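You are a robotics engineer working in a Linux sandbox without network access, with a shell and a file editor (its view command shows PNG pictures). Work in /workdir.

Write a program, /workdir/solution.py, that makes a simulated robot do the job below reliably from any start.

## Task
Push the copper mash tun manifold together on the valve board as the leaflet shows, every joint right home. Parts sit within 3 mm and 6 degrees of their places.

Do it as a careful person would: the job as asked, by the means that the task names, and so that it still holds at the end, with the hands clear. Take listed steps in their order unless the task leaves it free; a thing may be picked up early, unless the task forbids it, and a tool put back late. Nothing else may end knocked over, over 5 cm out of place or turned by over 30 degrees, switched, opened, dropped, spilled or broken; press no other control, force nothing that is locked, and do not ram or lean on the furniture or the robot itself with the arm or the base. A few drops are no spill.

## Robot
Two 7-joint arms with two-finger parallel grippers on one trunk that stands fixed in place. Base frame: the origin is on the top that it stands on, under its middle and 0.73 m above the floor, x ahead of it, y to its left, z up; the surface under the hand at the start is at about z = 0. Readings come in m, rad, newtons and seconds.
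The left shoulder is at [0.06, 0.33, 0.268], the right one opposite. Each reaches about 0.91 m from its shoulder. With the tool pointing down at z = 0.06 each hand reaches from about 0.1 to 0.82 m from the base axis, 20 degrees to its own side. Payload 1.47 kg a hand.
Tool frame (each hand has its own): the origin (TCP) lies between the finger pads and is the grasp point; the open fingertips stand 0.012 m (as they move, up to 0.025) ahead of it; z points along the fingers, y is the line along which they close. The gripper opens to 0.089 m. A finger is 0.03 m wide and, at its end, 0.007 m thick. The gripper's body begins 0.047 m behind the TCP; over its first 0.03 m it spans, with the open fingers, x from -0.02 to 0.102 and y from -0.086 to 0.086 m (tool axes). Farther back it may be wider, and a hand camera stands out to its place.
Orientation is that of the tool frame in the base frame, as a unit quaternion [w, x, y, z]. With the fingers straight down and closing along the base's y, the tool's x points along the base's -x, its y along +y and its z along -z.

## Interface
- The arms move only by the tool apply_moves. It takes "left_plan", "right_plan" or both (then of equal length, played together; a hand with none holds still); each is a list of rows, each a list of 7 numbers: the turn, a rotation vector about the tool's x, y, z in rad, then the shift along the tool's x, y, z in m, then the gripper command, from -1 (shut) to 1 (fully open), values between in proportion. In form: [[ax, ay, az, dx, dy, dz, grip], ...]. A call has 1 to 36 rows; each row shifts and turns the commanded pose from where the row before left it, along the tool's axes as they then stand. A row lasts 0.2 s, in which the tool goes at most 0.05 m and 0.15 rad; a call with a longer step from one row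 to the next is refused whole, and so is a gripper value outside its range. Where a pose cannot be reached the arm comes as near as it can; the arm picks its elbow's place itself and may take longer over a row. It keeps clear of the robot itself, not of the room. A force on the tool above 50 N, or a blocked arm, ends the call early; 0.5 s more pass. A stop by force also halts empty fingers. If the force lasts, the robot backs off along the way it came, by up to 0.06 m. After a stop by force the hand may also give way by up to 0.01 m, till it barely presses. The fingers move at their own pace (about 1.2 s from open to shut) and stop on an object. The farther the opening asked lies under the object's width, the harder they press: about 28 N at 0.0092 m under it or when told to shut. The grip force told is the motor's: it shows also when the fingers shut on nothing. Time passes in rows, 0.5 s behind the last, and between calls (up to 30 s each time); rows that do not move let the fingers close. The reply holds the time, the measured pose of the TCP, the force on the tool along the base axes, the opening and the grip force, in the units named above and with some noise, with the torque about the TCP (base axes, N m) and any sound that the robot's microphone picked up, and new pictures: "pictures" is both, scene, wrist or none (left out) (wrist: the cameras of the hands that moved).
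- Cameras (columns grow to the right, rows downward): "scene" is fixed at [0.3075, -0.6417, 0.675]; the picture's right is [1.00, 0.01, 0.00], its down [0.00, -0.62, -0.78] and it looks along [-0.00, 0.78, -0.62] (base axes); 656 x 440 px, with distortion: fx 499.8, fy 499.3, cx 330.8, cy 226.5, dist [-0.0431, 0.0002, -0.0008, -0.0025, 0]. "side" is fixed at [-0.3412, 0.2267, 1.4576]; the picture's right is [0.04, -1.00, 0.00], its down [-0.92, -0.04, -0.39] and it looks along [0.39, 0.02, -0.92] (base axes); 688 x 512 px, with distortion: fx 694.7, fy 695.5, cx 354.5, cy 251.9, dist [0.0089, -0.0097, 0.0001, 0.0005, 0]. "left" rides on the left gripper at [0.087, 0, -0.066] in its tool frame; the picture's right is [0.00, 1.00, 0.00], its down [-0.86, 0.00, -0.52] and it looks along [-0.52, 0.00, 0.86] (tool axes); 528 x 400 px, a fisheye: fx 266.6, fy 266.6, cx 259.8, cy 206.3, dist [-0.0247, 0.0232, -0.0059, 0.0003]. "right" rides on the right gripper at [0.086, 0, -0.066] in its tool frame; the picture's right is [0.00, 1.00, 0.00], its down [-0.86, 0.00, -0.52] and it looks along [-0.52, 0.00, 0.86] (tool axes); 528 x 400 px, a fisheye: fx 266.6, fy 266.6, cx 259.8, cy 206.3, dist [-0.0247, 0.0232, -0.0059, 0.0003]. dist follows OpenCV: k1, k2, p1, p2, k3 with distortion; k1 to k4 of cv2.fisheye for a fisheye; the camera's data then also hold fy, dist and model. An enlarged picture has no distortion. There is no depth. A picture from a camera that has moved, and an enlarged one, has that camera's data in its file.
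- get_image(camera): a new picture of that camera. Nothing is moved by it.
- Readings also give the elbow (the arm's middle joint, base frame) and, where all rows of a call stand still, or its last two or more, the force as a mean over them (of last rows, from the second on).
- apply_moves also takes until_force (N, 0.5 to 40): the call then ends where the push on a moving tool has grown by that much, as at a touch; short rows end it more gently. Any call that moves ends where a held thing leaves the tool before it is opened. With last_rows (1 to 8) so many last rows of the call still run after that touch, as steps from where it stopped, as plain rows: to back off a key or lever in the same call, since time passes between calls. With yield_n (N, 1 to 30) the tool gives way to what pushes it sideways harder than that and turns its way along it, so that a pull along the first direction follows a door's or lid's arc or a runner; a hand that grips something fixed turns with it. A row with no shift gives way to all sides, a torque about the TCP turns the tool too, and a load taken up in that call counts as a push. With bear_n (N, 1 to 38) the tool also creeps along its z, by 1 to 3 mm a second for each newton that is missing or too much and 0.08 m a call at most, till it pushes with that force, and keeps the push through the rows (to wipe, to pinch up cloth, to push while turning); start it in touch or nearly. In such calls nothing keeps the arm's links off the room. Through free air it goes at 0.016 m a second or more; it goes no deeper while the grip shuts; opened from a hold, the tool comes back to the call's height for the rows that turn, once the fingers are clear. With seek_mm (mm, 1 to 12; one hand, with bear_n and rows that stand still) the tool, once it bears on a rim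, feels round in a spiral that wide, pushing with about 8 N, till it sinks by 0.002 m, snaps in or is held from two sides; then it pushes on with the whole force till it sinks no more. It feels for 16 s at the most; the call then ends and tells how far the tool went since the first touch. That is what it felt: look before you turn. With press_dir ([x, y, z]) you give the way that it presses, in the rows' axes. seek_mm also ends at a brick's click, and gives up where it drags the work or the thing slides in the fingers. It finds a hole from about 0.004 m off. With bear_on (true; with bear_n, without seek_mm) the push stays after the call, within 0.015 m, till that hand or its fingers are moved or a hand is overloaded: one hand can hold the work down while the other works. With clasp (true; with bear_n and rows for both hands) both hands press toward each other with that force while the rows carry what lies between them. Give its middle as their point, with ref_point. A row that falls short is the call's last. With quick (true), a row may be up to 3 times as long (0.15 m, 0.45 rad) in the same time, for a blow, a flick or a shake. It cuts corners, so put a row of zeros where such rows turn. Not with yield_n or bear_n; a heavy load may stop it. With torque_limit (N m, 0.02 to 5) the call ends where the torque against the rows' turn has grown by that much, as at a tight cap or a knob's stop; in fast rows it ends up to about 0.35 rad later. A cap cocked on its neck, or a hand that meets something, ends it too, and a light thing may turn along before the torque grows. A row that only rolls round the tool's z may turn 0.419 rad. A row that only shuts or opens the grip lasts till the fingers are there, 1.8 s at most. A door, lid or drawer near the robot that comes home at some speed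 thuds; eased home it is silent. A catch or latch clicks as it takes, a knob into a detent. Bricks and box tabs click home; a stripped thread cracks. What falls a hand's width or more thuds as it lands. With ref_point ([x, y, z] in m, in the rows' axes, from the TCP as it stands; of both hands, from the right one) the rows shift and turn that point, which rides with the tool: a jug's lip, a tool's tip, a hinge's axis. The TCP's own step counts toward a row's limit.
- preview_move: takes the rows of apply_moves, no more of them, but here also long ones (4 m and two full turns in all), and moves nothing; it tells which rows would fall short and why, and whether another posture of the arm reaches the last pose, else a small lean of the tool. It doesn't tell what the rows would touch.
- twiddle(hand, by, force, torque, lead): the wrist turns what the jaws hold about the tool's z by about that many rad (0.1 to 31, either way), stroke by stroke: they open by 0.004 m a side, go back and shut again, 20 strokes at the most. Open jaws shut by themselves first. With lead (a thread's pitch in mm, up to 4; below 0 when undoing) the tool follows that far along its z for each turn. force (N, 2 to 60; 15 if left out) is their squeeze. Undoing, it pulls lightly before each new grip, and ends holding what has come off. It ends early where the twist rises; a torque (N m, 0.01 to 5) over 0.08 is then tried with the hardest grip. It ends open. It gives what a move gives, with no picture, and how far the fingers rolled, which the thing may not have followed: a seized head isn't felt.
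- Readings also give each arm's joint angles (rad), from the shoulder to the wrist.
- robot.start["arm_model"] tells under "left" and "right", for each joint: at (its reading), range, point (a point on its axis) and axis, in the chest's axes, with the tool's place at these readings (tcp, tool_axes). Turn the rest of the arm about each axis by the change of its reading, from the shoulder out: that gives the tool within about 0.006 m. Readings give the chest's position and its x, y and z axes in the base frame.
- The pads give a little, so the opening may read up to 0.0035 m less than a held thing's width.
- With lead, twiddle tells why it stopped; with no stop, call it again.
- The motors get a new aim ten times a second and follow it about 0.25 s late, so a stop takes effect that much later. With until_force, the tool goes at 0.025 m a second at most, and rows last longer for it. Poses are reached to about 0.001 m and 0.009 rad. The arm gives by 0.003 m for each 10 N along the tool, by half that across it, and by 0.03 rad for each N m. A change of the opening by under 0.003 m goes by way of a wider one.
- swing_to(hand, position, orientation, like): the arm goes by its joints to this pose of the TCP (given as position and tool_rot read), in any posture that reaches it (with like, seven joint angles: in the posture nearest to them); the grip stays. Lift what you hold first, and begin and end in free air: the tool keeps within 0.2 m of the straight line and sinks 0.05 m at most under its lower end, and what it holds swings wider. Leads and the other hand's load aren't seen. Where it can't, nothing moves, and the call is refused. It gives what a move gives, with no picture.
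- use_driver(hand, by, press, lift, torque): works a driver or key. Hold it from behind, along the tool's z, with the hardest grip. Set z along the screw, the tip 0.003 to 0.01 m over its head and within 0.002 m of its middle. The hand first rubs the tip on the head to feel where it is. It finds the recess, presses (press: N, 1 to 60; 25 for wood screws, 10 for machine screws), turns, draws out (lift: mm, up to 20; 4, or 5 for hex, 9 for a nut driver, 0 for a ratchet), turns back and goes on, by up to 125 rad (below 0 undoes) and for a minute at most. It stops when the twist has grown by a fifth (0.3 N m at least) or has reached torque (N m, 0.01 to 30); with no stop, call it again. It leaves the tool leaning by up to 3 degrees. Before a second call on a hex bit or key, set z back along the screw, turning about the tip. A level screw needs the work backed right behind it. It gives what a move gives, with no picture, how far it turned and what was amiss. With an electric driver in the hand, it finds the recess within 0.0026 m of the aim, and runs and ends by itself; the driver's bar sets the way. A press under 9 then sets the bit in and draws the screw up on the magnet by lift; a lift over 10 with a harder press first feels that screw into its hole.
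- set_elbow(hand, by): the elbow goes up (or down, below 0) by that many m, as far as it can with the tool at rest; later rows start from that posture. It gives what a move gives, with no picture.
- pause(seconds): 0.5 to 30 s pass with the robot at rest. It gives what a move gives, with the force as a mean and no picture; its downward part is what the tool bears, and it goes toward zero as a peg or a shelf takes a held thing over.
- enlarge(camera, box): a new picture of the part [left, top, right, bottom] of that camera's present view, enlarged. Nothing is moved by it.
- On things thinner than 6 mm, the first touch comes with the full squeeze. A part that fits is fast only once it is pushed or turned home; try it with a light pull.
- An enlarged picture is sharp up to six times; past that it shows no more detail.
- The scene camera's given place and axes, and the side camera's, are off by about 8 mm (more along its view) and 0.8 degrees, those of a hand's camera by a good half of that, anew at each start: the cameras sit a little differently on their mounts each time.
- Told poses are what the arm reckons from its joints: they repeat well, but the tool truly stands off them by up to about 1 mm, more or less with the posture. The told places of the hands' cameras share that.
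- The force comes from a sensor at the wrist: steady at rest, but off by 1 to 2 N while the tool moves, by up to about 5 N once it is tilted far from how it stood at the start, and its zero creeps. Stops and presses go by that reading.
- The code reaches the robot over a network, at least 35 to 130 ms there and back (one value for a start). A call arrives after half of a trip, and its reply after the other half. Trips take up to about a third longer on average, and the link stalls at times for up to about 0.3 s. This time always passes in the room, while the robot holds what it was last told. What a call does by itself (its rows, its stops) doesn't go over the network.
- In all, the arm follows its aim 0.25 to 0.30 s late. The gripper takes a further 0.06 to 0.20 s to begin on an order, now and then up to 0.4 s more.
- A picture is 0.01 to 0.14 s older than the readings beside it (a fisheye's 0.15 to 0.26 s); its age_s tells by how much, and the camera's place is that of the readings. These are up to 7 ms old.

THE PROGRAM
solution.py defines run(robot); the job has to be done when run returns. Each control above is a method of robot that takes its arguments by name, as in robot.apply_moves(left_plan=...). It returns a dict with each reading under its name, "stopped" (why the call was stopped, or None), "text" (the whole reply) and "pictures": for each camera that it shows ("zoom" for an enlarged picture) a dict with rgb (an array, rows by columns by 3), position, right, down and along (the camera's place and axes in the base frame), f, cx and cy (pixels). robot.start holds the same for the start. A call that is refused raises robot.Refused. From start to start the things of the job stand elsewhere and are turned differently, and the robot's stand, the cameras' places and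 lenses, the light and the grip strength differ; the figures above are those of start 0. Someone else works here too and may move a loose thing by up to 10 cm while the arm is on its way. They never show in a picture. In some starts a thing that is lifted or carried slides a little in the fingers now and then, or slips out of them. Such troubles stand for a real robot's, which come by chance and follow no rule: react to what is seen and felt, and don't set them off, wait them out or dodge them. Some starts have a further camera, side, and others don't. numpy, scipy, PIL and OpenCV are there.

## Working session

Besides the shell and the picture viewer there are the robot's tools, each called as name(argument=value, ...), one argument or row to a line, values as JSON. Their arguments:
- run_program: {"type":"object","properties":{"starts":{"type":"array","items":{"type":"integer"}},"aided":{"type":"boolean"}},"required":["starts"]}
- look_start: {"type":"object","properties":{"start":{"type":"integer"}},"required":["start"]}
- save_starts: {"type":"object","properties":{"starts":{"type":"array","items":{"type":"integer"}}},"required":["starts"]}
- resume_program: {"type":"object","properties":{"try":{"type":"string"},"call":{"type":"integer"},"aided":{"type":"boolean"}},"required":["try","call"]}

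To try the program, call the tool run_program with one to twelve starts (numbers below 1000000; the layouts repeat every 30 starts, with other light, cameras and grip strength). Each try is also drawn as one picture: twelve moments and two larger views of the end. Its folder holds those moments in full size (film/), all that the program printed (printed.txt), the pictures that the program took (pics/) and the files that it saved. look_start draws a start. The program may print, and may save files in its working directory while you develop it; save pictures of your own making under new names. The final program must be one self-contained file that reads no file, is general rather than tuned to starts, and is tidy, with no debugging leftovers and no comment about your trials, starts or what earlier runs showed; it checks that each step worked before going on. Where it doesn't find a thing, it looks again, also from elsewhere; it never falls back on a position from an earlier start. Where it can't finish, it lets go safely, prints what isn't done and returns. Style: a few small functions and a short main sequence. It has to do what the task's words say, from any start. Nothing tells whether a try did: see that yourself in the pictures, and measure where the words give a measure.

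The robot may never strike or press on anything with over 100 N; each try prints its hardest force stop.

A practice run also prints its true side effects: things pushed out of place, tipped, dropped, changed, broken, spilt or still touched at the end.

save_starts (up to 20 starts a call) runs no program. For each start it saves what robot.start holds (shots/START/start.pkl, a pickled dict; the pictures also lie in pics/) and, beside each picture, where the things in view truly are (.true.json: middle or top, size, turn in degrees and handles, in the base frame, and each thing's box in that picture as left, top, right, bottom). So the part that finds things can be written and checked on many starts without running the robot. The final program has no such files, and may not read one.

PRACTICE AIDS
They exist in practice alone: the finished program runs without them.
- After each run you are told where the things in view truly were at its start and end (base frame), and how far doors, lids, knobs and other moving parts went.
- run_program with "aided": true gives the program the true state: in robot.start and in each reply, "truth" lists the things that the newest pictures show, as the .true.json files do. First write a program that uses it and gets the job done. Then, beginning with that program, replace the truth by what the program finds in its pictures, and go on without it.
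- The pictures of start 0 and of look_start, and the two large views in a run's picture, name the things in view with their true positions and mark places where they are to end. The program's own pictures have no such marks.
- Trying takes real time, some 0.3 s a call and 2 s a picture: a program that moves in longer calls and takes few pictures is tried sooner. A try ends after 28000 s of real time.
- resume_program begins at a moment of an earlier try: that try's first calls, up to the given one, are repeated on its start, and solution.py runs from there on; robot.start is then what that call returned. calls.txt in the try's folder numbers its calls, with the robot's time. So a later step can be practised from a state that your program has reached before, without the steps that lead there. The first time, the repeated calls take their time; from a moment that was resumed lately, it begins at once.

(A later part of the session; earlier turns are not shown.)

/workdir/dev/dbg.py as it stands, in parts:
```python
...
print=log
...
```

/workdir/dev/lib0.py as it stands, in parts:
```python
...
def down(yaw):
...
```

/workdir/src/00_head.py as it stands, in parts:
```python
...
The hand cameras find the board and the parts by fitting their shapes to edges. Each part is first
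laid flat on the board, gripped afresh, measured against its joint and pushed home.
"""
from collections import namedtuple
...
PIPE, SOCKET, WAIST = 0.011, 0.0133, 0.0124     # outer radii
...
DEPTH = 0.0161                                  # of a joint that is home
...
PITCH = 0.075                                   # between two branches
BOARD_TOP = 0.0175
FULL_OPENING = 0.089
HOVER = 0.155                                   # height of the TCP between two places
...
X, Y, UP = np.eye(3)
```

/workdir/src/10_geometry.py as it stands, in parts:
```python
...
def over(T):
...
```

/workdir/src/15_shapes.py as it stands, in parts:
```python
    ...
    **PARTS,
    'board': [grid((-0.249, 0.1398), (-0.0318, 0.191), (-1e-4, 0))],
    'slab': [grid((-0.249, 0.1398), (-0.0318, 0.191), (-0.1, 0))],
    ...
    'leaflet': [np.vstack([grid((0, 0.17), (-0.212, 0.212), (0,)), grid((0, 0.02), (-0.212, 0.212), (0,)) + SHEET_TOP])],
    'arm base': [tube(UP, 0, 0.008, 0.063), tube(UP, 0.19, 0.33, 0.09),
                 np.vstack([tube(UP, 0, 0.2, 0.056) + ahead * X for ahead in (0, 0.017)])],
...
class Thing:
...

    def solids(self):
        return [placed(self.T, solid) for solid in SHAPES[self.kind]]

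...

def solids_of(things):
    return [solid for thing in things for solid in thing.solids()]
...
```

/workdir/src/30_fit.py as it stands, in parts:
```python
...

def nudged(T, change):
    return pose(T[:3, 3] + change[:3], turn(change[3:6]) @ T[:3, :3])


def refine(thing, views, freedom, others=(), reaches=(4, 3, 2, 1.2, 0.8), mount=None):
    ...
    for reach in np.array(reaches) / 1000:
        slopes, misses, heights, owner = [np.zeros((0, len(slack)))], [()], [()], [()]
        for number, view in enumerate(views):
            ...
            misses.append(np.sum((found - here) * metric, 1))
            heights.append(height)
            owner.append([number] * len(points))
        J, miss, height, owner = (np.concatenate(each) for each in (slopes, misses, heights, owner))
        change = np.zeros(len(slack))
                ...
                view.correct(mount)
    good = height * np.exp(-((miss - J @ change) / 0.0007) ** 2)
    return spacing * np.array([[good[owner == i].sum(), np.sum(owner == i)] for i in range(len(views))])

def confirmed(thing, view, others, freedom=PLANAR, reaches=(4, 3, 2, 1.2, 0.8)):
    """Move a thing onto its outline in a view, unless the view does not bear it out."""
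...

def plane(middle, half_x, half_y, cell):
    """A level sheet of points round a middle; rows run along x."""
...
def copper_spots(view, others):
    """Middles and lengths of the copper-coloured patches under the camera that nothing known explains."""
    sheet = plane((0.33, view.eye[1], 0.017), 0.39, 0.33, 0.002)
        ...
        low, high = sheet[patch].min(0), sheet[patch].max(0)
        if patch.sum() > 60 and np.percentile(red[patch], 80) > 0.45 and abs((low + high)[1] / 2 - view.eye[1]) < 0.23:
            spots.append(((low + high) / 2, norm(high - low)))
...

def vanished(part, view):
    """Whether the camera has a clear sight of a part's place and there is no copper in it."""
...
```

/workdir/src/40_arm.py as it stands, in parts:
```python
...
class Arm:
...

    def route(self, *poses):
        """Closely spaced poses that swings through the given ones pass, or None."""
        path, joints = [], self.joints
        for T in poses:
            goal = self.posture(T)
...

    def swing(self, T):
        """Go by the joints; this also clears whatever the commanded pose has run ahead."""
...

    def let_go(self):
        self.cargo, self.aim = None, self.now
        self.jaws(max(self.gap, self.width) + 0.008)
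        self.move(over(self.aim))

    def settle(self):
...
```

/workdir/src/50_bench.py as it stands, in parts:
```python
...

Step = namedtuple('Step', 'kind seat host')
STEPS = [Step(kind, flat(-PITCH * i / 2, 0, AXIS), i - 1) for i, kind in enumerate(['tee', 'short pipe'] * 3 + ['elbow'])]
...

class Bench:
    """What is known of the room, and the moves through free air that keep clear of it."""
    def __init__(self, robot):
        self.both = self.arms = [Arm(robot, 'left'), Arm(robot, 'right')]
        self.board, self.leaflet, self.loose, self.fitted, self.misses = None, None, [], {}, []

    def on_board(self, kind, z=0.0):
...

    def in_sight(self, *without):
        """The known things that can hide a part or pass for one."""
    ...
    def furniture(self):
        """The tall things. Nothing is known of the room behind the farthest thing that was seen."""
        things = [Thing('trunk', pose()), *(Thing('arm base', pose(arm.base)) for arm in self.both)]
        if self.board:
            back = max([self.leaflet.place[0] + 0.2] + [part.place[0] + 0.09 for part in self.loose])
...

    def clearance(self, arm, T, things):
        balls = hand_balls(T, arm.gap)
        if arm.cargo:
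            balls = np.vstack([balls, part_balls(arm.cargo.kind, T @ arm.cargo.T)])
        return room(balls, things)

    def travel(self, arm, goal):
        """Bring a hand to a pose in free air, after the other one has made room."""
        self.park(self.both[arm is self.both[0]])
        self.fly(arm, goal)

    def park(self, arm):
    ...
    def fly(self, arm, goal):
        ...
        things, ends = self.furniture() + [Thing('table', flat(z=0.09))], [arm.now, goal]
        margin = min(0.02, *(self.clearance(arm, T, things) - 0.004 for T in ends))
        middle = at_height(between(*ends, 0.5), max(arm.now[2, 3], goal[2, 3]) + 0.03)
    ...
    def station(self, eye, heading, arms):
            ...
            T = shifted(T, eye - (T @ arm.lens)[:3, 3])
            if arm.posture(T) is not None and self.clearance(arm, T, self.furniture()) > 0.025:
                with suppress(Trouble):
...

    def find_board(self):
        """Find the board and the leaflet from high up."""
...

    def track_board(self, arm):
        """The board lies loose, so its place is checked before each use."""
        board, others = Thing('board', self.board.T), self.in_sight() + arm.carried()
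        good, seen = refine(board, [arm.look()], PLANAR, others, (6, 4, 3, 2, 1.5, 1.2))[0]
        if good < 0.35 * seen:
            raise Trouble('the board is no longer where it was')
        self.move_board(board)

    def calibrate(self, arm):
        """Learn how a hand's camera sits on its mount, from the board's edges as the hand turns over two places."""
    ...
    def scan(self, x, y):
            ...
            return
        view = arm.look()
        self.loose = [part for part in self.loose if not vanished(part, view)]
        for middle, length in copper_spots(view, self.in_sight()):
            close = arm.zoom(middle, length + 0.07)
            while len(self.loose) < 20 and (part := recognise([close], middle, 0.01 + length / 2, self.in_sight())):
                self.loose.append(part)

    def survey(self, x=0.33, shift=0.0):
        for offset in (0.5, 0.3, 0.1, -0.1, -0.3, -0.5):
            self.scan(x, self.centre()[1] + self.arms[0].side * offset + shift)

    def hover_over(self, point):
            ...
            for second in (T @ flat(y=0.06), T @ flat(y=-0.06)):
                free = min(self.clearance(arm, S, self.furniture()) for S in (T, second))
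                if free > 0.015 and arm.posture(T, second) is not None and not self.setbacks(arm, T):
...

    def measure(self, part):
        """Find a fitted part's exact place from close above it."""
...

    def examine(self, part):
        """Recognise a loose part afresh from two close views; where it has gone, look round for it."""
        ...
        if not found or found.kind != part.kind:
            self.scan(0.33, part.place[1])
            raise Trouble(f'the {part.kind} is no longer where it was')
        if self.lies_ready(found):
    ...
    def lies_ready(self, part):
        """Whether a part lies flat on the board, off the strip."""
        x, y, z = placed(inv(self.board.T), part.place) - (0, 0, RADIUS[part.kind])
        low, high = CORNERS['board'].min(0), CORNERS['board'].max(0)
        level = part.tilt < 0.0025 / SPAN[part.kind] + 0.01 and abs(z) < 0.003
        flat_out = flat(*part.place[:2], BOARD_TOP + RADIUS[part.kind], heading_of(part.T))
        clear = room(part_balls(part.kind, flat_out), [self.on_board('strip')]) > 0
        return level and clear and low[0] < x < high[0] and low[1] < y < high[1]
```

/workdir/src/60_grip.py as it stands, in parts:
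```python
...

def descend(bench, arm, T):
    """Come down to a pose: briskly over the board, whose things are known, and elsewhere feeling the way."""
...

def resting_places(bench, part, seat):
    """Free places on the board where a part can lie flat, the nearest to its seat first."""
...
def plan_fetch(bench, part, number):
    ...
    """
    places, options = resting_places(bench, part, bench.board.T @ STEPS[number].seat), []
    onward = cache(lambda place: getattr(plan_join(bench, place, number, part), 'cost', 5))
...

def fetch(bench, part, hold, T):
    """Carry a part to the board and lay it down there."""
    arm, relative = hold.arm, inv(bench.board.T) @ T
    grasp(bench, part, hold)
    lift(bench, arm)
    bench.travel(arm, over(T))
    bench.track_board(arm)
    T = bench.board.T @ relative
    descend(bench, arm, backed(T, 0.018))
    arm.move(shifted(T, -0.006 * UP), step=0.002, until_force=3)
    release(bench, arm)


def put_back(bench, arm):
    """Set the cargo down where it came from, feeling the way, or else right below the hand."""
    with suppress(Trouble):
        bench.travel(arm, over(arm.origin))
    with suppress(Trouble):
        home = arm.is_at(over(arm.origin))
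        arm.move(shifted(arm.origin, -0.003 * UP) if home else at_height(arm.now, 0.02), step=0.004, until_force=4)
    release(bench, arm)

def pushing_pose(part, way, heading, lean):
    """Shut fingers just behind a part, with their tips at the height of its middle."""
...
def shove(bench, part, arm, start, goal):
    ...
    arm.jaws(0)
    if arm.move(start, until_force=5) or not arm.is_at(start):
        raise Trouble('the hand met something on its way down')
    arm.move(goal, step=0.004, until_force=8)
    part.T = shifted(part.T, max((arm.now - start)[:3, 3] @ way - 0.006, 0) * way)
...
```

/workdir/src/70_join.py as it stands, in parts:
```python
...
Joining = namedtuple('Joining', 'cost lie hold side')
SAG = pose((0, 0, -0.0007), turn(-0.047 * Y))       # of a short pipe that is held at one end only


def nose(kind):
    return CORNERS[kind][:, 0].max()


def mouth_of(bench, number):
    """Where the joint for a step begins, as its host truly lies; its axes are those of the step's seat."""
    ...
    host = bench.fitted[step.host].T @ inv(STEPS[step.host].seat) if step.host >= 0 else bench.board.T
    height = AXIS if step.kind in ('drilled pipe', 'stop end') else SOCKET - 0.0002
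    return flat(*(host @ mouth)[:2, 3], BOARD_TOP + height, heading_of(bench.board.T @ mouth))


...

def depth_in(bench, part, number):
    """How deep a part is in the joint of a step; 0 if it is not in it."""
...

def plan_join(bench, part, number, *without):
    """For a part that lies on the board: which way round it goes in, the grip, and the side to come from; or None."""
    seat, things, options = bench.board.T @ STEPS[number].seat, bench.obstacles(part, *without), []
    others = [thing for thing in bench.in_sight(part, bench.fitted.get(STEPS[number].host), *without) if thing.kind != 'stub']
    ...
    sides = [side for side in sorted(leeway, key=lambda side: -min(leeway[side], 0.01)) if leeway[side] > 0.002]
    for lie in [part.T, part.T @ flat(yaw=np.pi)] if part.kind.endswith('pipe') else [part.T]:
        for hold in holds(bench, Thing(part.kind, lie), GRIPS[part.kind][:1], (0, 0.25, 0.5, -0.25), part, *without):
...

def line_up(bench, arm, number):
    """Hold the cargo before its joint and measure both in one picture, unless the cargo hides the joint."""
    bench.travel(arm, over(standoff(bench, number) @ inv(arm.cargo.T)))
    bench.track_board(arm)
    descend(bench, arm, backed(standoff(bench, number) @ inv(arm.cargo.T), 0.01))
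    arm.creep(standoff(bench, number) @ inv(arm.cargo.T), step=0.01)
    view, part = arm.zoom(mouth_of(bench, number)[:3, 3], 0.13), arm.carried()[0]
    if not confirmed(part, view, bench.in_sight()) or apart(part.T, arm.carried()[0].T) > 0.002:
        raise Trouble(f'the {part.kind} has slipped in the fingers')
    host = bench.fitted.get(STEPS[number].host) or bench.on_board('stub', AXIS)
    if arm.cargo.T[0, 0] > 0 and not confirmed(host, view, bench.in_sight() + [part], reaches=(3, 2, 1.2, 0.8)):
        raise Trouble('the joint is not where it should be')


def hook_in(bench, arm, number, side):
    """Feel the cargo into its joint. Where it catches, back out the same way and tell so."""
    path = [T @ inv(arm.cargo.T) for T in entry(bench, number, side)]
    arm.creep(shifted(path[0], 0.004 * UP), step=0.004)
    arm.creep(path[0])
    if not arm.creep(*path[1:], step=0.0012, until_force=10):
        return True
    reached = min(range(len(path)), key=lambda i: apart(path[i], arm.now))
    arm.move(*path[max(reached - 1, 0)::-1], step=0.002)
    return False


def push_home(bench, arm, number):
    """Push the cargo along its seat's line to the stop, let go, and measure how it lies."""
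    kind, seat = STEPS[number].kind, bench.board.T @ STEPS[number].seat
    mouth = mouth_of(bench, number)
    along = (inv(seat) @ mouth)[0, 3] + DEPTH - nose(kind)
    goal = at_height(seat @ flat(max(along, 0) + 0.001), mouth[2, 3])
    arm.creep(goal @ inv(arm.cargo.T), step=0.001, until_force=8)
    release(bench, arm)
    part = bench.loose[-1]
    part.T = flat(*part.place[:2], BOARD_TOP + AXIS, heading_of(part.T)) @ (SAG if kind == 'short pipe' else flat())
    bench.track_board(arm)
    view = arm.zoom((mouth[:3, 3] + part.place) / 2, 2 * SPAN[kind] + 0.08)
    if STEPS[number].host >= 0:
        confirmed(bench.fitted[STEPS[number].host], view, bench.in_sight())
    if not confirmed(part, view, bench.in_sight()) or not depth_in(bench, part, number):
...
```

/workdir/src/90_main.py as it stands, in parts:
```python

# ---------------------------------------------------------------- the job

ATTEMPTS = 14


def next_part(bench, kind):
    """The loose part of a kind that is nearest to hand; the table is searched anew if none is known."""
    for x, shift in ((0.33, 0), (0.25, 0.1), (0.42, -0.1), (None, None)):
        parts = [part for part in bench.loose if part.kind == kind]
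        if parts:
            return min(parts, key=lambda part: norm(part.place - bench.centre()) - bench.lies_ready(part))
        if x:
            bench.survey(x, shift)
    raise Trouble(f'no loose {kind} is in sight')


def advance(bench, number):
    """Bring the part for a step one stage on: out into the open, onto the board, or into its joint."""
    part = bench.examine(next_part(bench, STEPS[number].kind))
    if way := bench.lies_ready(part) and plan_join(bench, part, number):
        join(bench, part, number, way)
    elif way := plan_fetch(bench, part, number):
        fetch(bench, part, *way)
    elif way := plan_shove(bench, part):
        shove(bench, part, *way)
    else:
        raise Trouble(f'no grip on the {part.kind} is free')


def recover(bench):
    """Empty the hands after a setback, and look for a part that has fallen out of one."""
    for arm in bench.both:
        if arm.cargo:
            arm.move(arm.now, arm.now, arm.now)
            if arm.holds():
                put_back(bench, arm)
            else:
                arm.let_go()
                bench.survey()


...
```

View /tmp/m.png

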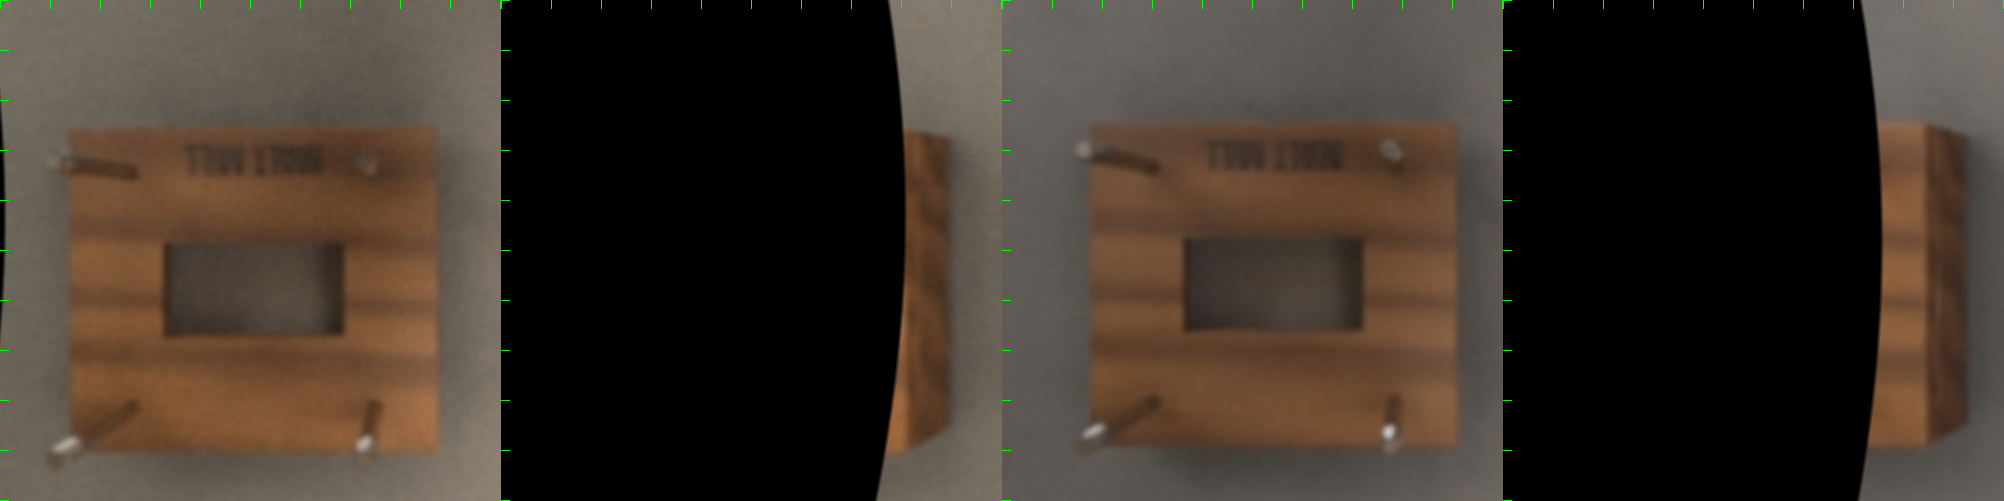

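```bash
cd /workdir && rm -rf src_bak2 && cp -r src src_bak2 && python3 - <<'E'
import re
def sub(f,a,b,n=1):
    s=open(f).read(); assert s.count(a)>=1,(f,a); assert n!=1 or s.count(a)==1,(f,a,s.count(a)); open(f,'w').write(s.replace(a,b))
def cut(f,start,end,new):
    s=open(f).read(); i=s.index(start); j=s.index(end,i+1) if end else len(s); open(f,'w').write(s[:i]+new+s[j:])

# ---- head
sub('src/00_head.py',"""laid flat on the board, gripped afresh, measured against its joint and pushed home.
""","""laid flat on the board, gripped afresh, measured against its joint and pushed home. At the end the
whole manifold is measured, and whatever is off its place is put right.
""")
sub('src/00_head.py',"""BOARD_TOP = 0.0175
""","""OVERTRAVEL = 0.0008                             # a part is pushed so far past its seat
BOARD_TOP = 0.0175
""")

# ---- shapes
f='src/15_shapes.py'
sub(f,"""    'board': [grid((-0.249, 0.1398), (-0.0318, 0.191), (-1e-4, 0))],""","""    'board': [grid((-0.249, 0.1398), (-0.0318, 0.191), (-0.0011, -0.001))],""")
sub(f,"""    'arm base':""","""    'mill': [grid((-0.075, 0.075), (side * 0.042, side * 0.0855), (-0.045, 0)) for side in (1, -1)]
    + [grid((side * 0.0215, side * 0.075), (-0.042, 0.042), (-0.045, 0)) for side in (1, -1)]
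    + [tube(UP, 0, 0.073, 0.006) + foot for foot in grid((-0.055, 0.055), (-0.055, 0.055), (0,))],
    'arm base':""")
sub(f,"""def solids_of(things):""","""def nose(kind):
    return CORNERS[kind][:, 0].max()


def solids_of(things):""")
sub(f,"""    def solids(self):""","""    def lies(self):
        \"\"\"Its pose and, for a pipe, the one with the ends exchanged.\"\"\"
        return [self.T, self.T @ flat(yaw=np.pi)] if self.kind.endswith('pipe') else [self.T]

    def solids(self):""")

# ---- fit
f='src/30_fit.py'
sub(f,"slopes, misses, heights, owner = [np.zeros((0, len(slack)))], [()], [()], [()]","slopes, misses, heights, grains, owner = [np.zeros((0, len(slack)))], [()], [()], [()], [()]")
sub(f,"""            heights.append(height)
""","""            heights.append(height)
            grains.append(norm(metric, axis=1))
""")
sub(f,"J, miss, height, owner = (np.concatenate(each) for each in (slopes, misses, heights, owner))","J, miss, height, grain, owner = (np.concatenate(each) for each in (slopes, misses, heights, grains, owner))")
sub(f,"((miss - J @ change) / 0.0007) ** 2","((miss - J @ change) / np.maximum(0.0007, 2.4 * grain)) ** 2")
cut(f,"def confirmed(","def plane(",'''def confirmed(thing, view, others, freedom=PLANAR, astray=0.0):
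    """Move a thing, which may be so far astray, onto its outline in a view; unless the view does not bear it out."""
    others, offsets = [other for other in others if other is not thing], np.arange(-astray, astray + 0.001, 0.006)
    best, share = None, 0.55
    for x, y in grid(offsets, offsets):
        trial = Thing(thing.kind, thing.T @ flat(x, y))
        good, seen = refine(trial, [view], freedom, others, (4, 4, 3, 2, 1.2, 0.8))[0]
        if good > max(share * seen, 0.025):
            best, share = trial, good / seen
    if best:
        thing.T = best.T
    return best is not None


''')
sub(f,'''    """Middles and lengths of the copper-coloured patches under the camera that nothing known explains."""''','''    """Middles and lengths of the copper-coloured patches in the band under the camera that nothing known explains."""''')
sub(f,"and abs((low + high)[1] / 2 - view.eye[1]) < 0.23:","and low[1] - BAND < view.eye[1] < high[1] + BAND:")
sub(f,"""

def nudged(""","""BAND = 0.11         # half the width of the strip of table that is searched from one place


def nudged(""")
cut(f,"def vanished(","def find_board(",'''def find_mill(view):
    """The malt mill's wooden base with its window and its upright studs, or None if it is not under the camera."""
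    sheet = plane((0.33, view.eye[1], 0.045), 0.25, 0.25, 0.003)
    red, _, known = colours(view, sheet)
    wood = (np.where(red > 0.2, 1, -1) * known).astype(np.float32)
    match, mill = search('mill', [turn(yaw * UP) for yaw in circle(60)[:30]], [view], [wood], sheet)[0]
    return mill if match > 1.05 else None


''')

# ---- arm
f='src/40_arm.py'
sub(f,"""    def swing(self, T):""","""    def ease_to(self, T, **options):
        \"\"\"Creep to a pose, and again while the joints' stiffness leaves the hand short of it.\"\"\"
        for _ in range(3):
            if self.creep(T, step=0.001, **options) or apart(self.now, T) < 0.0004:
                return

    def swing(self, T):""")
sub(f,"""        self.cargo, self.aim = None, self.now
        self.jaws(max(self.gap, self.width) + 0.008)
        self.move(over(self.aim))
""","""        self.cargo, self.aim = None, self.now
        self.jaws(max(self.gap, self.width) + 0.008)
        self.move(over(self.aim))
""")

# ---- bench
f='src/50_bench.py'
cut(f,"Step = namedtuple","class Bench",'''# A step's part goes onto its host; its anchor is the last fitting before it, and -1 stands for the valve.
Step = namedtuple('Step', 'kind seat host anchor')
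STEPS = [Step(kind, flat(-PITCH * i / 2, 0, AXIS - 0.0004), i - 1, max(i - 2 + i % 2, -1))
         for i, kind in enumerate(['tee', 'short pipe'] * 3 + ['elbow'])]
STEPS += [Step('drilled pipe', flat(-PITCH * i, 0.0895, AXIS, -np.pi / 2), 2 * i, 2 * i) for i in range(4)]
STEPS += [Step('stop end', flat(-PITCH * i, 0.159, AXIS, -np.pi / 2), 7 + i, 2 * i) for i in range(4)]


''')
sub(f,"""        self.board, self.leaflet, self.loose, self.fitted, self.misses = None, None, [], {}, []
""","""        self.board = self.leaflet = self.mill = None
        self.loose, self.fitted, self.misses, self.busy = [], {}, [], self.both[0]
""")
sub(f,"""    def in_sight(self, *without):""","""    def above_board(self, point, margin=0.0):
        return room(np.array([[*point[:2], 0, margin]]), [self.on_board('slab')]) < 0

    def seat(self, number):
        return self.board.T @ STEPS[number].seat

    def drift(self, number):
        \"\"\"How far the part of a step lies from its seat.\"\"\"
        return self.fitted[number].place - self.seat(number)[:3, 3] if number >= 0 else np.zeros(3)

    def slack(self, number, T):
        \"\"\"How far a part at this pose stands out of the joints up to its anchor, how far aside and how far below.\"\"\"
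        seat = self.seat(number)
        return (seat[:3, 3] + self.drift(STEPS[number].anchor) - T[:3, 3]) @ seat[:3, :3]

    def in_joint(self, number, T):
        out, aside, below = self.slack(number, T)
        return -0.008 < out < DEPTH - 0.0026 and abs(aside) < 0.015 and abs(below) < 0.005 and T[:3, 0] @ self.seat(number)[:3, 0] > 0.95

    def fault(self, number):
        \"\"\"How far a fitted part is from its place or from being home, whichever is worse.\"\"\"
        off = self.drift(number) - OVERTRAVEL * self.seat(number)[:3, 0]
        return max(norm(off[:2]), self.slack(number, self.fitted[number].T)[0] + OVERTRAVEL / 2)

    def is_last(self, number):
        return all(STEPS[other].host != number for other in self.fitted)

    def telling(self):
        \"\"\"The steps whose parts can be measured: all but the pipes that are covered at both ends.\"\"\"
        return [number for number in sorted(self.fitted) if self.is_last(number) or not STEPS[number].kind.endswith('pipe')]

    def in_sight(self, *without):""")
sub(f,"""        things = [Thing('trunk', pose()), *(Thing('arm base', pose(arm.base)) for arm in self.both)]
""","""        things = [Thing('trunk', pose()), *(Thing('arm base', pose(arm.base)) for arm in self.both), *filter(None, [self.mill])]
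""")
sub(f,"""        self.park(self.both[arm is self.both[0]])
""","""        self.park(self.both[arm is self.both[0]])
        self.busy = arm
""")
cut(f,"    def track_board(","    def calibrate(",'''    def track_board(self, arm):
        """The board lies loose, so its place is checked before each use."""
        board = Thing('board', self.board.T)
        good, seen = refine(board, [arm.look()], PLANAR, self.in_sight(), (8, 6, 4, 3, 2, 1.5, 1.2))[0]
        if good < 0.6 * seen:
            raise Trouble('the board is no longer where it was')
        self.move_board(board)

''')
cut(f,"        view = arm.look()\n        self.loose = [part for part in self.loose if not vanished","    def survey(",'''        view = arm.look()
        self.mill = self.mill or find_mill(view)
        elsewhere = [part for part in self.loose if abs(part.place[1] - y) > BAND]
        self.loose = elsewhere[:]
        for middle, length in copper_spots(view, self.in_sight()):
            close = arm.zoom(middle, length + 0.07)
            while len(self.loose) < 25 and (part := recognise([close], middle, 0.01 + length / 2, self.in_sight())):
                self.loose.append(part)
        self.loose = [part for part in self.loose if part in elsewhere or abs(part.place[1] - y) < BAND + 0.02]

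''')
cut(f,"    def measure(","    def examine(",'''    def measure(self, number):
        """Find a fitted part's exact place from close above it. One that has left its joint counts as loose again."""
        part = self.fitted[number]
        for _ in range(3):
            arm = self.hover_over(placed(part.T, -0.4 * nose(part.kind) * X))[0]
            self.track_board(arm)
            if seen := confirmed(part, arm.zoom(part.place, 2 * SPAN[part.kind] + 0.06), self.in_sight(), astray=0.012):
                break
            self.misses.append((arm, arm.now))
        if self.is_last(number) and not (seen and self.in_joint(number, part.T)):
            self.loose.append(self.fitted.pop(number))
            raise Trouble(f'the {part.kind} is not in its joint')
        if not seen:
            raise Trouble(f'a fitted {part.kind} is not where it should be')

''')
sub(f,"""        \"\"\"Recognise a loose part afresh from two close views; where it has gone, look round for it.\"\"\"""","""        \"\"\"Recognise a loose part afresh from two close views.\"\"\"""")
sub(f,"""            self.scan(0.33, part.place[1])
""","")
sub(f,"""        x, y, z = placed(inv(self.board.T), part.place) - (0, 0, RADIUS[part.kind])
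        low, high = CORNERS['board'].min(0), CORNERS['board'].max(0)
        level = part.tilt < 0.0025 / SPAN[part.kind] + 0.01 and abs(z) < 0.003
        flat_out = flat(*part.place[:2], BOARD_TOP + RADIUS[part.kind], heading_of(part.T))
        clear = room(part_balls(part.kind, flat_out), [self.on_board('strip')]) > 0
        return level and clear and low[0] < x < high[0] and low[1] < y < high[1]""","""        flat_out = flat(*part.place[:2], BOARD_TOP + RADIUS[part.kind], heading_of(part.T))
        level = part.tilt < 0.0025 / SPAN[part.kind] + 0.01 and apart(part.T, flat_out) < 0.003
        return level and self.above_board(part.place) and room(part_balls(part.kind, flat_out), [self.on_board('strip')]) > 0
""")

# ---- grip
f='src/60_grip.py'
cut(f,"def descend(","def resting_places(",'''def descend(arm, T, feeling=True):
    if arm.move(T, **({'until_force': 6} if feeling else {})) or not arm.is_at(T):
        raise Trouble('the hand met something on its way down')


def grasp(bench, part, hold):
    """Grip a part after a last look at it, and note how it sits in the hand."""
    arm, relative, on_board = hold.arm, inv(part.T) @ hold.T, bench.above_board(part.place)
    bench.travel(arm, over(hold.T))
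    bench.misses.append((arm, over(hold.T)))
    if on_board:
        bench.track_board(arm)
    arm.grip = 2 * max(hold.opening, 0.05) / FULL_OPENING - 1
    descend(arm, backed(hold.T, 0.05), feeling=not on_board)
    if not confirmed(part, arm.zoom(part.place, 2 * SPAN[part.kind] + 0.03), bench.in_sight()):
        raise Trouble(f'the {part.kind} has moved')
    arm.jaws(hold.opening)
    T = part.T @ relative
    arm.creep(backed(T, 0.024), step=0.01)
    arm.creep(T, step=0.004, until_force=5)
    if apart(arm.now, T) > (0.003 if on_board else 0.006):       # a tray's edge leaves room for a shallow grip
        raise Trouble('a finger landed on something')
    arm.jaws(hold.width - 0.012)
    off = inv(T) @ arm.now       # the jaws centre the part between them; the rest of the arm's error stays
    off = pose(off[:3, 3] * (1, 0, 1), turn(angles(off[:3, :3]) * Y))
    arm.width, arm.origin = hold.width, arm.now
    if not arm.holds():
        arm.let_go()
        raise Trouble(f'the fingers missed the {part.kind}')
    arm.cargo = Thing(part.kind, inv(relative @ off))


def release(bench, arm):
    """Let go of the cargo where it is and draw back."""
    bench.loose += arm.carried()
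    arm.let_go()


def pick_up(bench, part, hold):
    """Grip a loose part and raise it a little, unless something holds it down."""
    arm = hold.arm
    grasp(bench, part, hold)
    bench.loose.remove(part)
    arm.creep(backed(arm.origin, 0.004))
    if arm.move(backed(arm.origin, 0.02), step=0.005, until_force=5):
        arm.move(arm.origin, step=0.004)
        release(bench, arm)
        raise Trouble('the part does not come up with the hand')


def carry(bench, arm, goal):
    """Take the cargo to a pose, low and at an easy pace where the way allows, so that a fall would do no harm."""
    things, ends = bench.obstacles(), [arm.now, goal]
    hang = max(T[2, 3] - bench.balls(arm, T)[:, 2:].dot((1, -1)).min() for T in ends)
    for height in hang + np.array([0.062, 0.09, 0.13]):
        start, end = (backed(T, max(height - T[2, 3], 0)) for T in ends)
        path = [at_height(T, height) for T in arm.route(end, joints=arm.solve(start, arm.joints)) or ()]
        if path and all(room(bench.balls(arm, T), things) > 0.004 for T in path) and arm.posture(*path) is not None:
            if arm.move(start) or arm.move(*path, step=0.035) or not arm.is_at(path[-1]):
                raise Trouble(f'the {arm.name} hand was held up on its way')
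            break
    else:
        bench.travel(arm, over(goal))
    descend(arm, goal)


''')
cut(f,"def fetch(","def pushing_pose(",'''def fetch(bench, part, hold, T):
    """Carry a part to the board and lay it down there."""
    arm = hold.arm
    pick_up(bench, part, hold)
    carry(bench, arm, backed(T, 0.015))
    arm.move(shifted(T, -0.008 * UP), step=0.002, until_force=3)
    release(bench, arm)


def put_back(bench, arm):
    """Set the cargo down where it came from, or else right below the hand; feel the way in either case."""
    with suppress(Trouble):
        carry(bench, arm, backed(arm.origin, 0.015))
    with suppress(Trouble):
        home = arm.is_at(backed(arm.origin, 0.015))
        arm.move(shifted(arm.origin, -0.003 * UP) if home else at_height(arm.now, 0.02), step=0.003, until_force=4)
    release(bench, arm)


''')
sub(f,"resting_places(bench, part, bench.board.T @ STEPS[number].seat)","resting_places(bench, part, bench.seat(number))")
sub(f,"""    if arm.move(start, until_force=5) or not arm.is_at(start):
        raise Trouble('the hand met something on its way down')
""","""    descend(arm, start)
""")
sub('src/50_bench.py',"""    def clearance(self, arm, T, things):
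        balls = hand_balls(T, arm.gap)
        if arm.cargo:
            balls = np.vstack([balls, part_balls(arm.cargo.kind, T @ arm.cargo.T)])
        return room(balls, things)

""","")
sub('src/50_bench.py',"self.clearance(arm, T, things)","room(arm.balls(T), things)",0)
sub('src/50_bench.py',"self.clearance(arm, T, self.furniture())","room(arm.balls(T), self.furniture())")
sub('src/50_bench.py',"self.clearance(arm, S, self.furniture())","room(arm.balls(S), self.furniture())")
sub(f,"bench.balls(arm, T)","arm.balls(T)",0)
sub('src/40_arm.py',"""    def let_go(self):""","""    def balls(self, T):
        \"\"\"The room that the hand and its cargo take up at a pose.\"\"\"
        return np.vstack([hand_balls(T, self.gap)] + ([part_balls(self.cargo.kind, T @ self.cargo.T)] if self.cargo else []))

    def let_go(self):""")
sub('src/40_arm.py',"""    def route(self, *poses):
        \"\"\"Closely spaced poses that swings through the given ones pass, or None.\"\"\"
        path, joints = [], self.joints
""","""    def route(self, *poses, joints=None):
        \"\"\"Closely spaced poses that swings through the given ones pass, or None.\"\"\"
        path, joints = [], self.joints if joints is None else joints
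""")

# ---- join
f='src/70_join.py'
cut(f,"def nose(","def mouth_of(","")
sub(f,"""    height = AXIS if step.kind in ('drilled pipe', 'stop end') else SOCKET - 0.0002
    return flat(*(host @ mouth)[:2, 3], BOARD_TOP + height, heading_of(bench.board.T @ mouth))
""","""    return flat(*(host @ mouth)[:2, 3], BOARD_TOP + mouth[2, 3], heading_of(bench.seat(number)))
""")
cut(f,"def depth_in(","def plan_join(","")
sub(f,"seat, things, options = bench.board.T @ STEPS[number].seat,","seat, things, options = bench.seat(number),")
sub(f,"for lie in [part.T, part.T @ flat(yaw=np.pi)] if part.kind.endswith('pipe') else [part.T]:","for lie in part.lies():")
cut(f,"def line_up(",None,'''def line_up(bench, arm, number):
    """Hold the cargo before its joint and measure both in one picture, unless the cargo hides the joint."""
    carry(bench, arm, backed(standoff(bench, number) @ inv(arm.cargo.T), 0.008))
    arm.creep(standoff(bench, number) @ inv(arm.cargo.T), step=0.01)
    view, part = arm.zoom(mouth_of(bench, number)[:3, 3], 0.13), arm.carried()[0]
    if not confirmed(part, view, bench.in_sight(), SLIDING) or apart(part.T, arm.carried()[0].T) > 0.0025:
        raise Trouble(f'the {part.kind} has slid in the fingers')
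    host = bench.fitted.get(STEPS[number].host) or bench.on_board('stub', AXIS)
    if arm.cargo.T[0, 0] > 0 and not confirmed(host, view, bench.in_sight() + [part], astray=0.006):
        raise Trouble('the joint is not where it should be')


def hook_in(bench, arm, number, side):
    """Feel the cargo into its joint. Where it catches, back out the same way."""
    path = [T @ inv(arm.cargo.T) for T in entry(bench, number, side)]
    arm.creep(shifted(path[0], 0.004 * UP), step=0.004)
    arm.creep(path[0])
    if arm.creep(*path[1:], step=0.0012, until_force=6):
        reached = min(range(len(path)), key=lambda i: apart(path[i], arm.now))
        arm.move(*path[max(reached - 1, 0)::-1], step=0.002)
        raise Trouble(f'the {arm.cargo.kind} catches on the rim')


def push_home(bench, arm, number):
    """Push the cargo along its seat's line to the end of its joint, let go, and measure how it lies."""
    seat, anchor = bench.seat(number), STEPS[number].anchor
    try:
        arm.ease_to(seat @ flat(max(OVERTRAVEL, bench.drift(anchor) @ seat[:3, 0])) @ inv(arm.cargo.T), until_force=6)
    finally:
        part = arm.carried()[0]
        bench.fitted[number] = Thing(part.kind, flat(*part.place[:2], seat[2, 3], heading_of(part.T)))
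        arm.let_go()
    if part.kind == 'short pipe':
        bench.fitted[number].T = bench.fitted[number].T @ SAG
    if anchor >= 0:
        bench.measure(anchor)
    bench.measure(number)


def join(bench, part, number, joining):
    """Take a part from the board and push it onto its joint."""
    arm, part.T = joining.hold.arm, joining.lie
    if number > 0 and part.T[:3, 0] @ joining.hold.T[:3, 0] < 0:
        bench.measure(STEPS[number].host)
    pick_up(bench, part, joining.hold)
    line_up(bench, arm, number)
    hook_in(bench, arm, number, joining.side)
    push_home(bench, arm, number)


def put_right(bench, number, tolerance):
    """Measure a fitted part; if it is off, take hold of it where it lies and push it home. Tells whether it was off."""
    bench.measure(number)
    if bench.fault(number) < tolerance:
        return False
    part = bench.fitted[number]
    grips = GRIPS[part.kind][-1:] if part.kind in FITTINGS else GRIPS[part.kind][:1]
    pipes = [other for other in bench.fitted.values() if other.kind.endswith('pipe')]
    hold = next(holds(bench, part, grips, (0, 0.25, -0.25, 0.5), *pipes), None)
    if not hold:
        raise Trouble(f'no grip on a fitted {part.kind} is free')
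    grasp(bench, part, hold)
    push_home(bench, hold.arm, number)
    return True
''')
sub(f,"SAG = pose((0, 0, -0.0007),","SAG = pose((0, 0, -0.0004),")
open('src/90_main.py','w').write('''

# ---------------------------------------------------------------- the job

ATTEMPTS = 20                       # without a further part being fitted
ROUGH, FINE = 0.0035, 0.0014        # the faults that are put up with on the way and at the end


def next_part(bench, number):
    """The loose part for a step that is nearest to hand; the table is searched anew if none is known."""
    kind, seat = STEPS[number].kind, bench.seat(number)
    for x, shift in ((0.33, 0), (0.25, 0.1), (0.42, -0.1), (None, None)):
        parts = [part for part in bench.loose if part.kind == kind]
        if parts:
            return min(parts, key=lambda part: apart(part.T, seat) - bench.above_board(part.place))
        if x:
            bench.survey(x, shift)
    raise Trouble(f'no loose {kind} is in sight')


def bring_on(bench, number):
    """Bring the part for a step one stage on: out into the open, onto the board, or into its joint."""
    part = bench.examine(next_part(bench, number))
    if joined := [T for T in part.lies() if bench.in_joint(number, T)]:
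        bench.loose.remove(part)
        bench.fitted[number] = Thing(part.kind, flat(*part.place[:2], bench.seat(number)[2, 3], heading_of(joined[0])))
    elif way := bench.lies_ready(part) and plan_join(bench, part, number):
        join(bench, part, number, way)
    elif way := plan_fetch(bench, part, number):
        fetch(bench, part, *way)
    elif way := plan_shove(bench, part):
        shove(bench, part, *way)
    else:
        raise Trouble(f'no grip on the {part.kind} is free')


def advance(bench):
    """Do the next thing that the manifold needs. Tells whether it is whole and was found true all over."""
    missing = [number for number in range(len(STEPS)) if number not in bench.fitted]
    crooked = [number for number in bench.telling() if bench.fault(number) > ROUGH]
    if not missing:
        return not any([put_right(bench, number, FINE) for number in bench.telling()])
    if crooked:
        put_right(bench, crooked[0], ROUGH)
    else:
        bring_on(bench, missing[0])
    return False


def empty_hand(bench, arm):
    """Set down what a hand still holds after a setback."""
    cargo, arm.cargo = arm.cargo, None
    if cargo:
        arm.move(arm.aim, arm.aim, arm.aim)
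        if arm.holds():
            arm.cargo = cargo
            put_back(bench, arm)
        else:
            arm.let_go()


def recover(bench):
    """After a setback, look afresh at everything near the place where it happened."""
    place = bench.busy.now[:3, 3]
    empty_hand(bench, bench.busy)
    if bench.above_board(place, 0.025):
        bench.find_board()
    bench.scan(0.33, place[1])
    for number in bench.telling() if bench.above_board(place, 0.025) else ():
        bench.measure(number)


def prepare(bench):
    bench.find_board()
    bench.calibrate(bench.arms[0])
    try:
        bench.calibrate(bench.arms[1])
    except Trouble:
        bench.arms = bench.arms[:1]
    bench.survey()


def assemble(bench):
    most, attempts = 0, 0
    while attempts < ATTEMPTS:
        try:
            if advance(bench):
                return
        except Trouble as trouble:
            print(f'With {len(bench.fitted)} parts fitted: {trouble}.')
            with suppress(Trouble):
                recover(bench)
        attempts += 1
        if len(bench.fitted) > most:
            most, attempts, bench.misses = len(bench.fitted), 0, []
    raise Trouble('the next part could not be fitted' if most < len(STEPS) else 'the manifold could not be set true')


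def run(robot):
    bench = Bench(robot)
    try:
        prepare(bench)
        assemble(bench)
        print('The manifold is together, with every part measured at its place.')
    except (Trouble, robot.Refused) as trouble:
        print(f'Not done: {trouble}. {len(bench.fitted)} of {len(STEPS)} parts are fitted.')
    for arm in bench.both:
        with suppress(Trouble, robot.Refused):
            empty_hand(bench, arm)
            bench.park(arm)
''')
E
grep -n "clearance\|depth_in\|vanished\|lift(" src/*.py; cat dev/t11.py dev/t13.py
```

```text
exec(open('/workdir/dev/off.py').read())
def true_T(t):
    kind=t['name'].replace('copper ',''); yaw=t['yaw']+{'tee':180,'elbow':180,'short pipe':0,'valve board':180}.get(kind,90)
    T=flat(*t['centre'],np.radians(yaw))
    return T@flat(-0.00875*(kind=='elbow'),-0.00875*(kind in FITTINGS))
def bench_of(s):
    class R: start=pickle.load(open(f'/workdir/shots/{s}/start.pkl','rb'))
    b=Bench(R); b.board=Thing('board',boardT(s)); c=b.centre(); b.leaflet=Thing('leaflet',flat(0.53,c[1]))
    for a in b.both: a.wall=c[1]+ELBOW_ROOM
    b.arms=sorted(b.both,key=lambda a:a.distance(c))
    b.loose=[Thing(t['name'].replace('copper ',''),true_T(t)) for t in truth(s) if t['name']!='valve board']
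    return b
if __name__=='__main__':
  for s in range(20):
    b=bench_of(s)
    for p in b.loose:
        h=next(holds(b,p,GRIPS[p.kind],(0,0.3,-0.3,0.55,-0.55,-0.7,0.8,1.05)),None); r=min(a.distance(p.place) for a in b.both)
        if not h or h.cost>1.3 or r<0.135: print(s,len(b.loose),p.kind,p.place.round(3),'r',r.round(3),h and (h.arm.name,h.arm.distance(p.place).round(2),round(h.cost,2),'lean',np.arcsin(h.T[2,0]).round(2),'j4',h.arm.posture(h.T)[3].round(2)))
exec(open('/workdir/dev/t11.py').read().split("if __name__")[0])
for s in map(int,sys.argv[1:]) if sys.argv[1:] else range(20):
    b=bench_of(s); worst=0
    for n,step in enumerate(STEPS):
        p=min((p for p in b.loose if p.kind==step.kind),key=lambda p:norm(p.place-b.centre()))
        t=time.time(); w=plan_fetch(b,p,n); dt=time.time()-t; worst=max(worst,dt)
        if w:
            place=Thing(p.kind,w[1]@inv(w[0].T)@p.T); j=plan_join(b,place,n,p); loc=inv(b.board.T)@place.T
        if not w or not j or w[0].cost>1.3 or j.cost>1.7: print(s,n,p.kind,p.place.round(3),f'{dt:.1f}s',w and (w[0].arm.name,round(w[0].cost,2),w[0].width,loc[:2,3].round(3),round(heading_of(loc),1),j and (j.hold.arm.name,j.side,round(j.hold.cost,2),round(j.cost,2))))
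        if not w: t=time.time(); v=plan_shove(b,p); print('   shove',round(time.time()-t,1),v and (v[0].name,(v[2]-v[1])[:3,3],v[1][:3,2],v[1][:3,3]))
        b.loose.remove(p); b.fitted[n]=Thing(p.kind,b.board.T@step.seat)
    print('  ',s,'worst',round(worst,1),flush=True)
```

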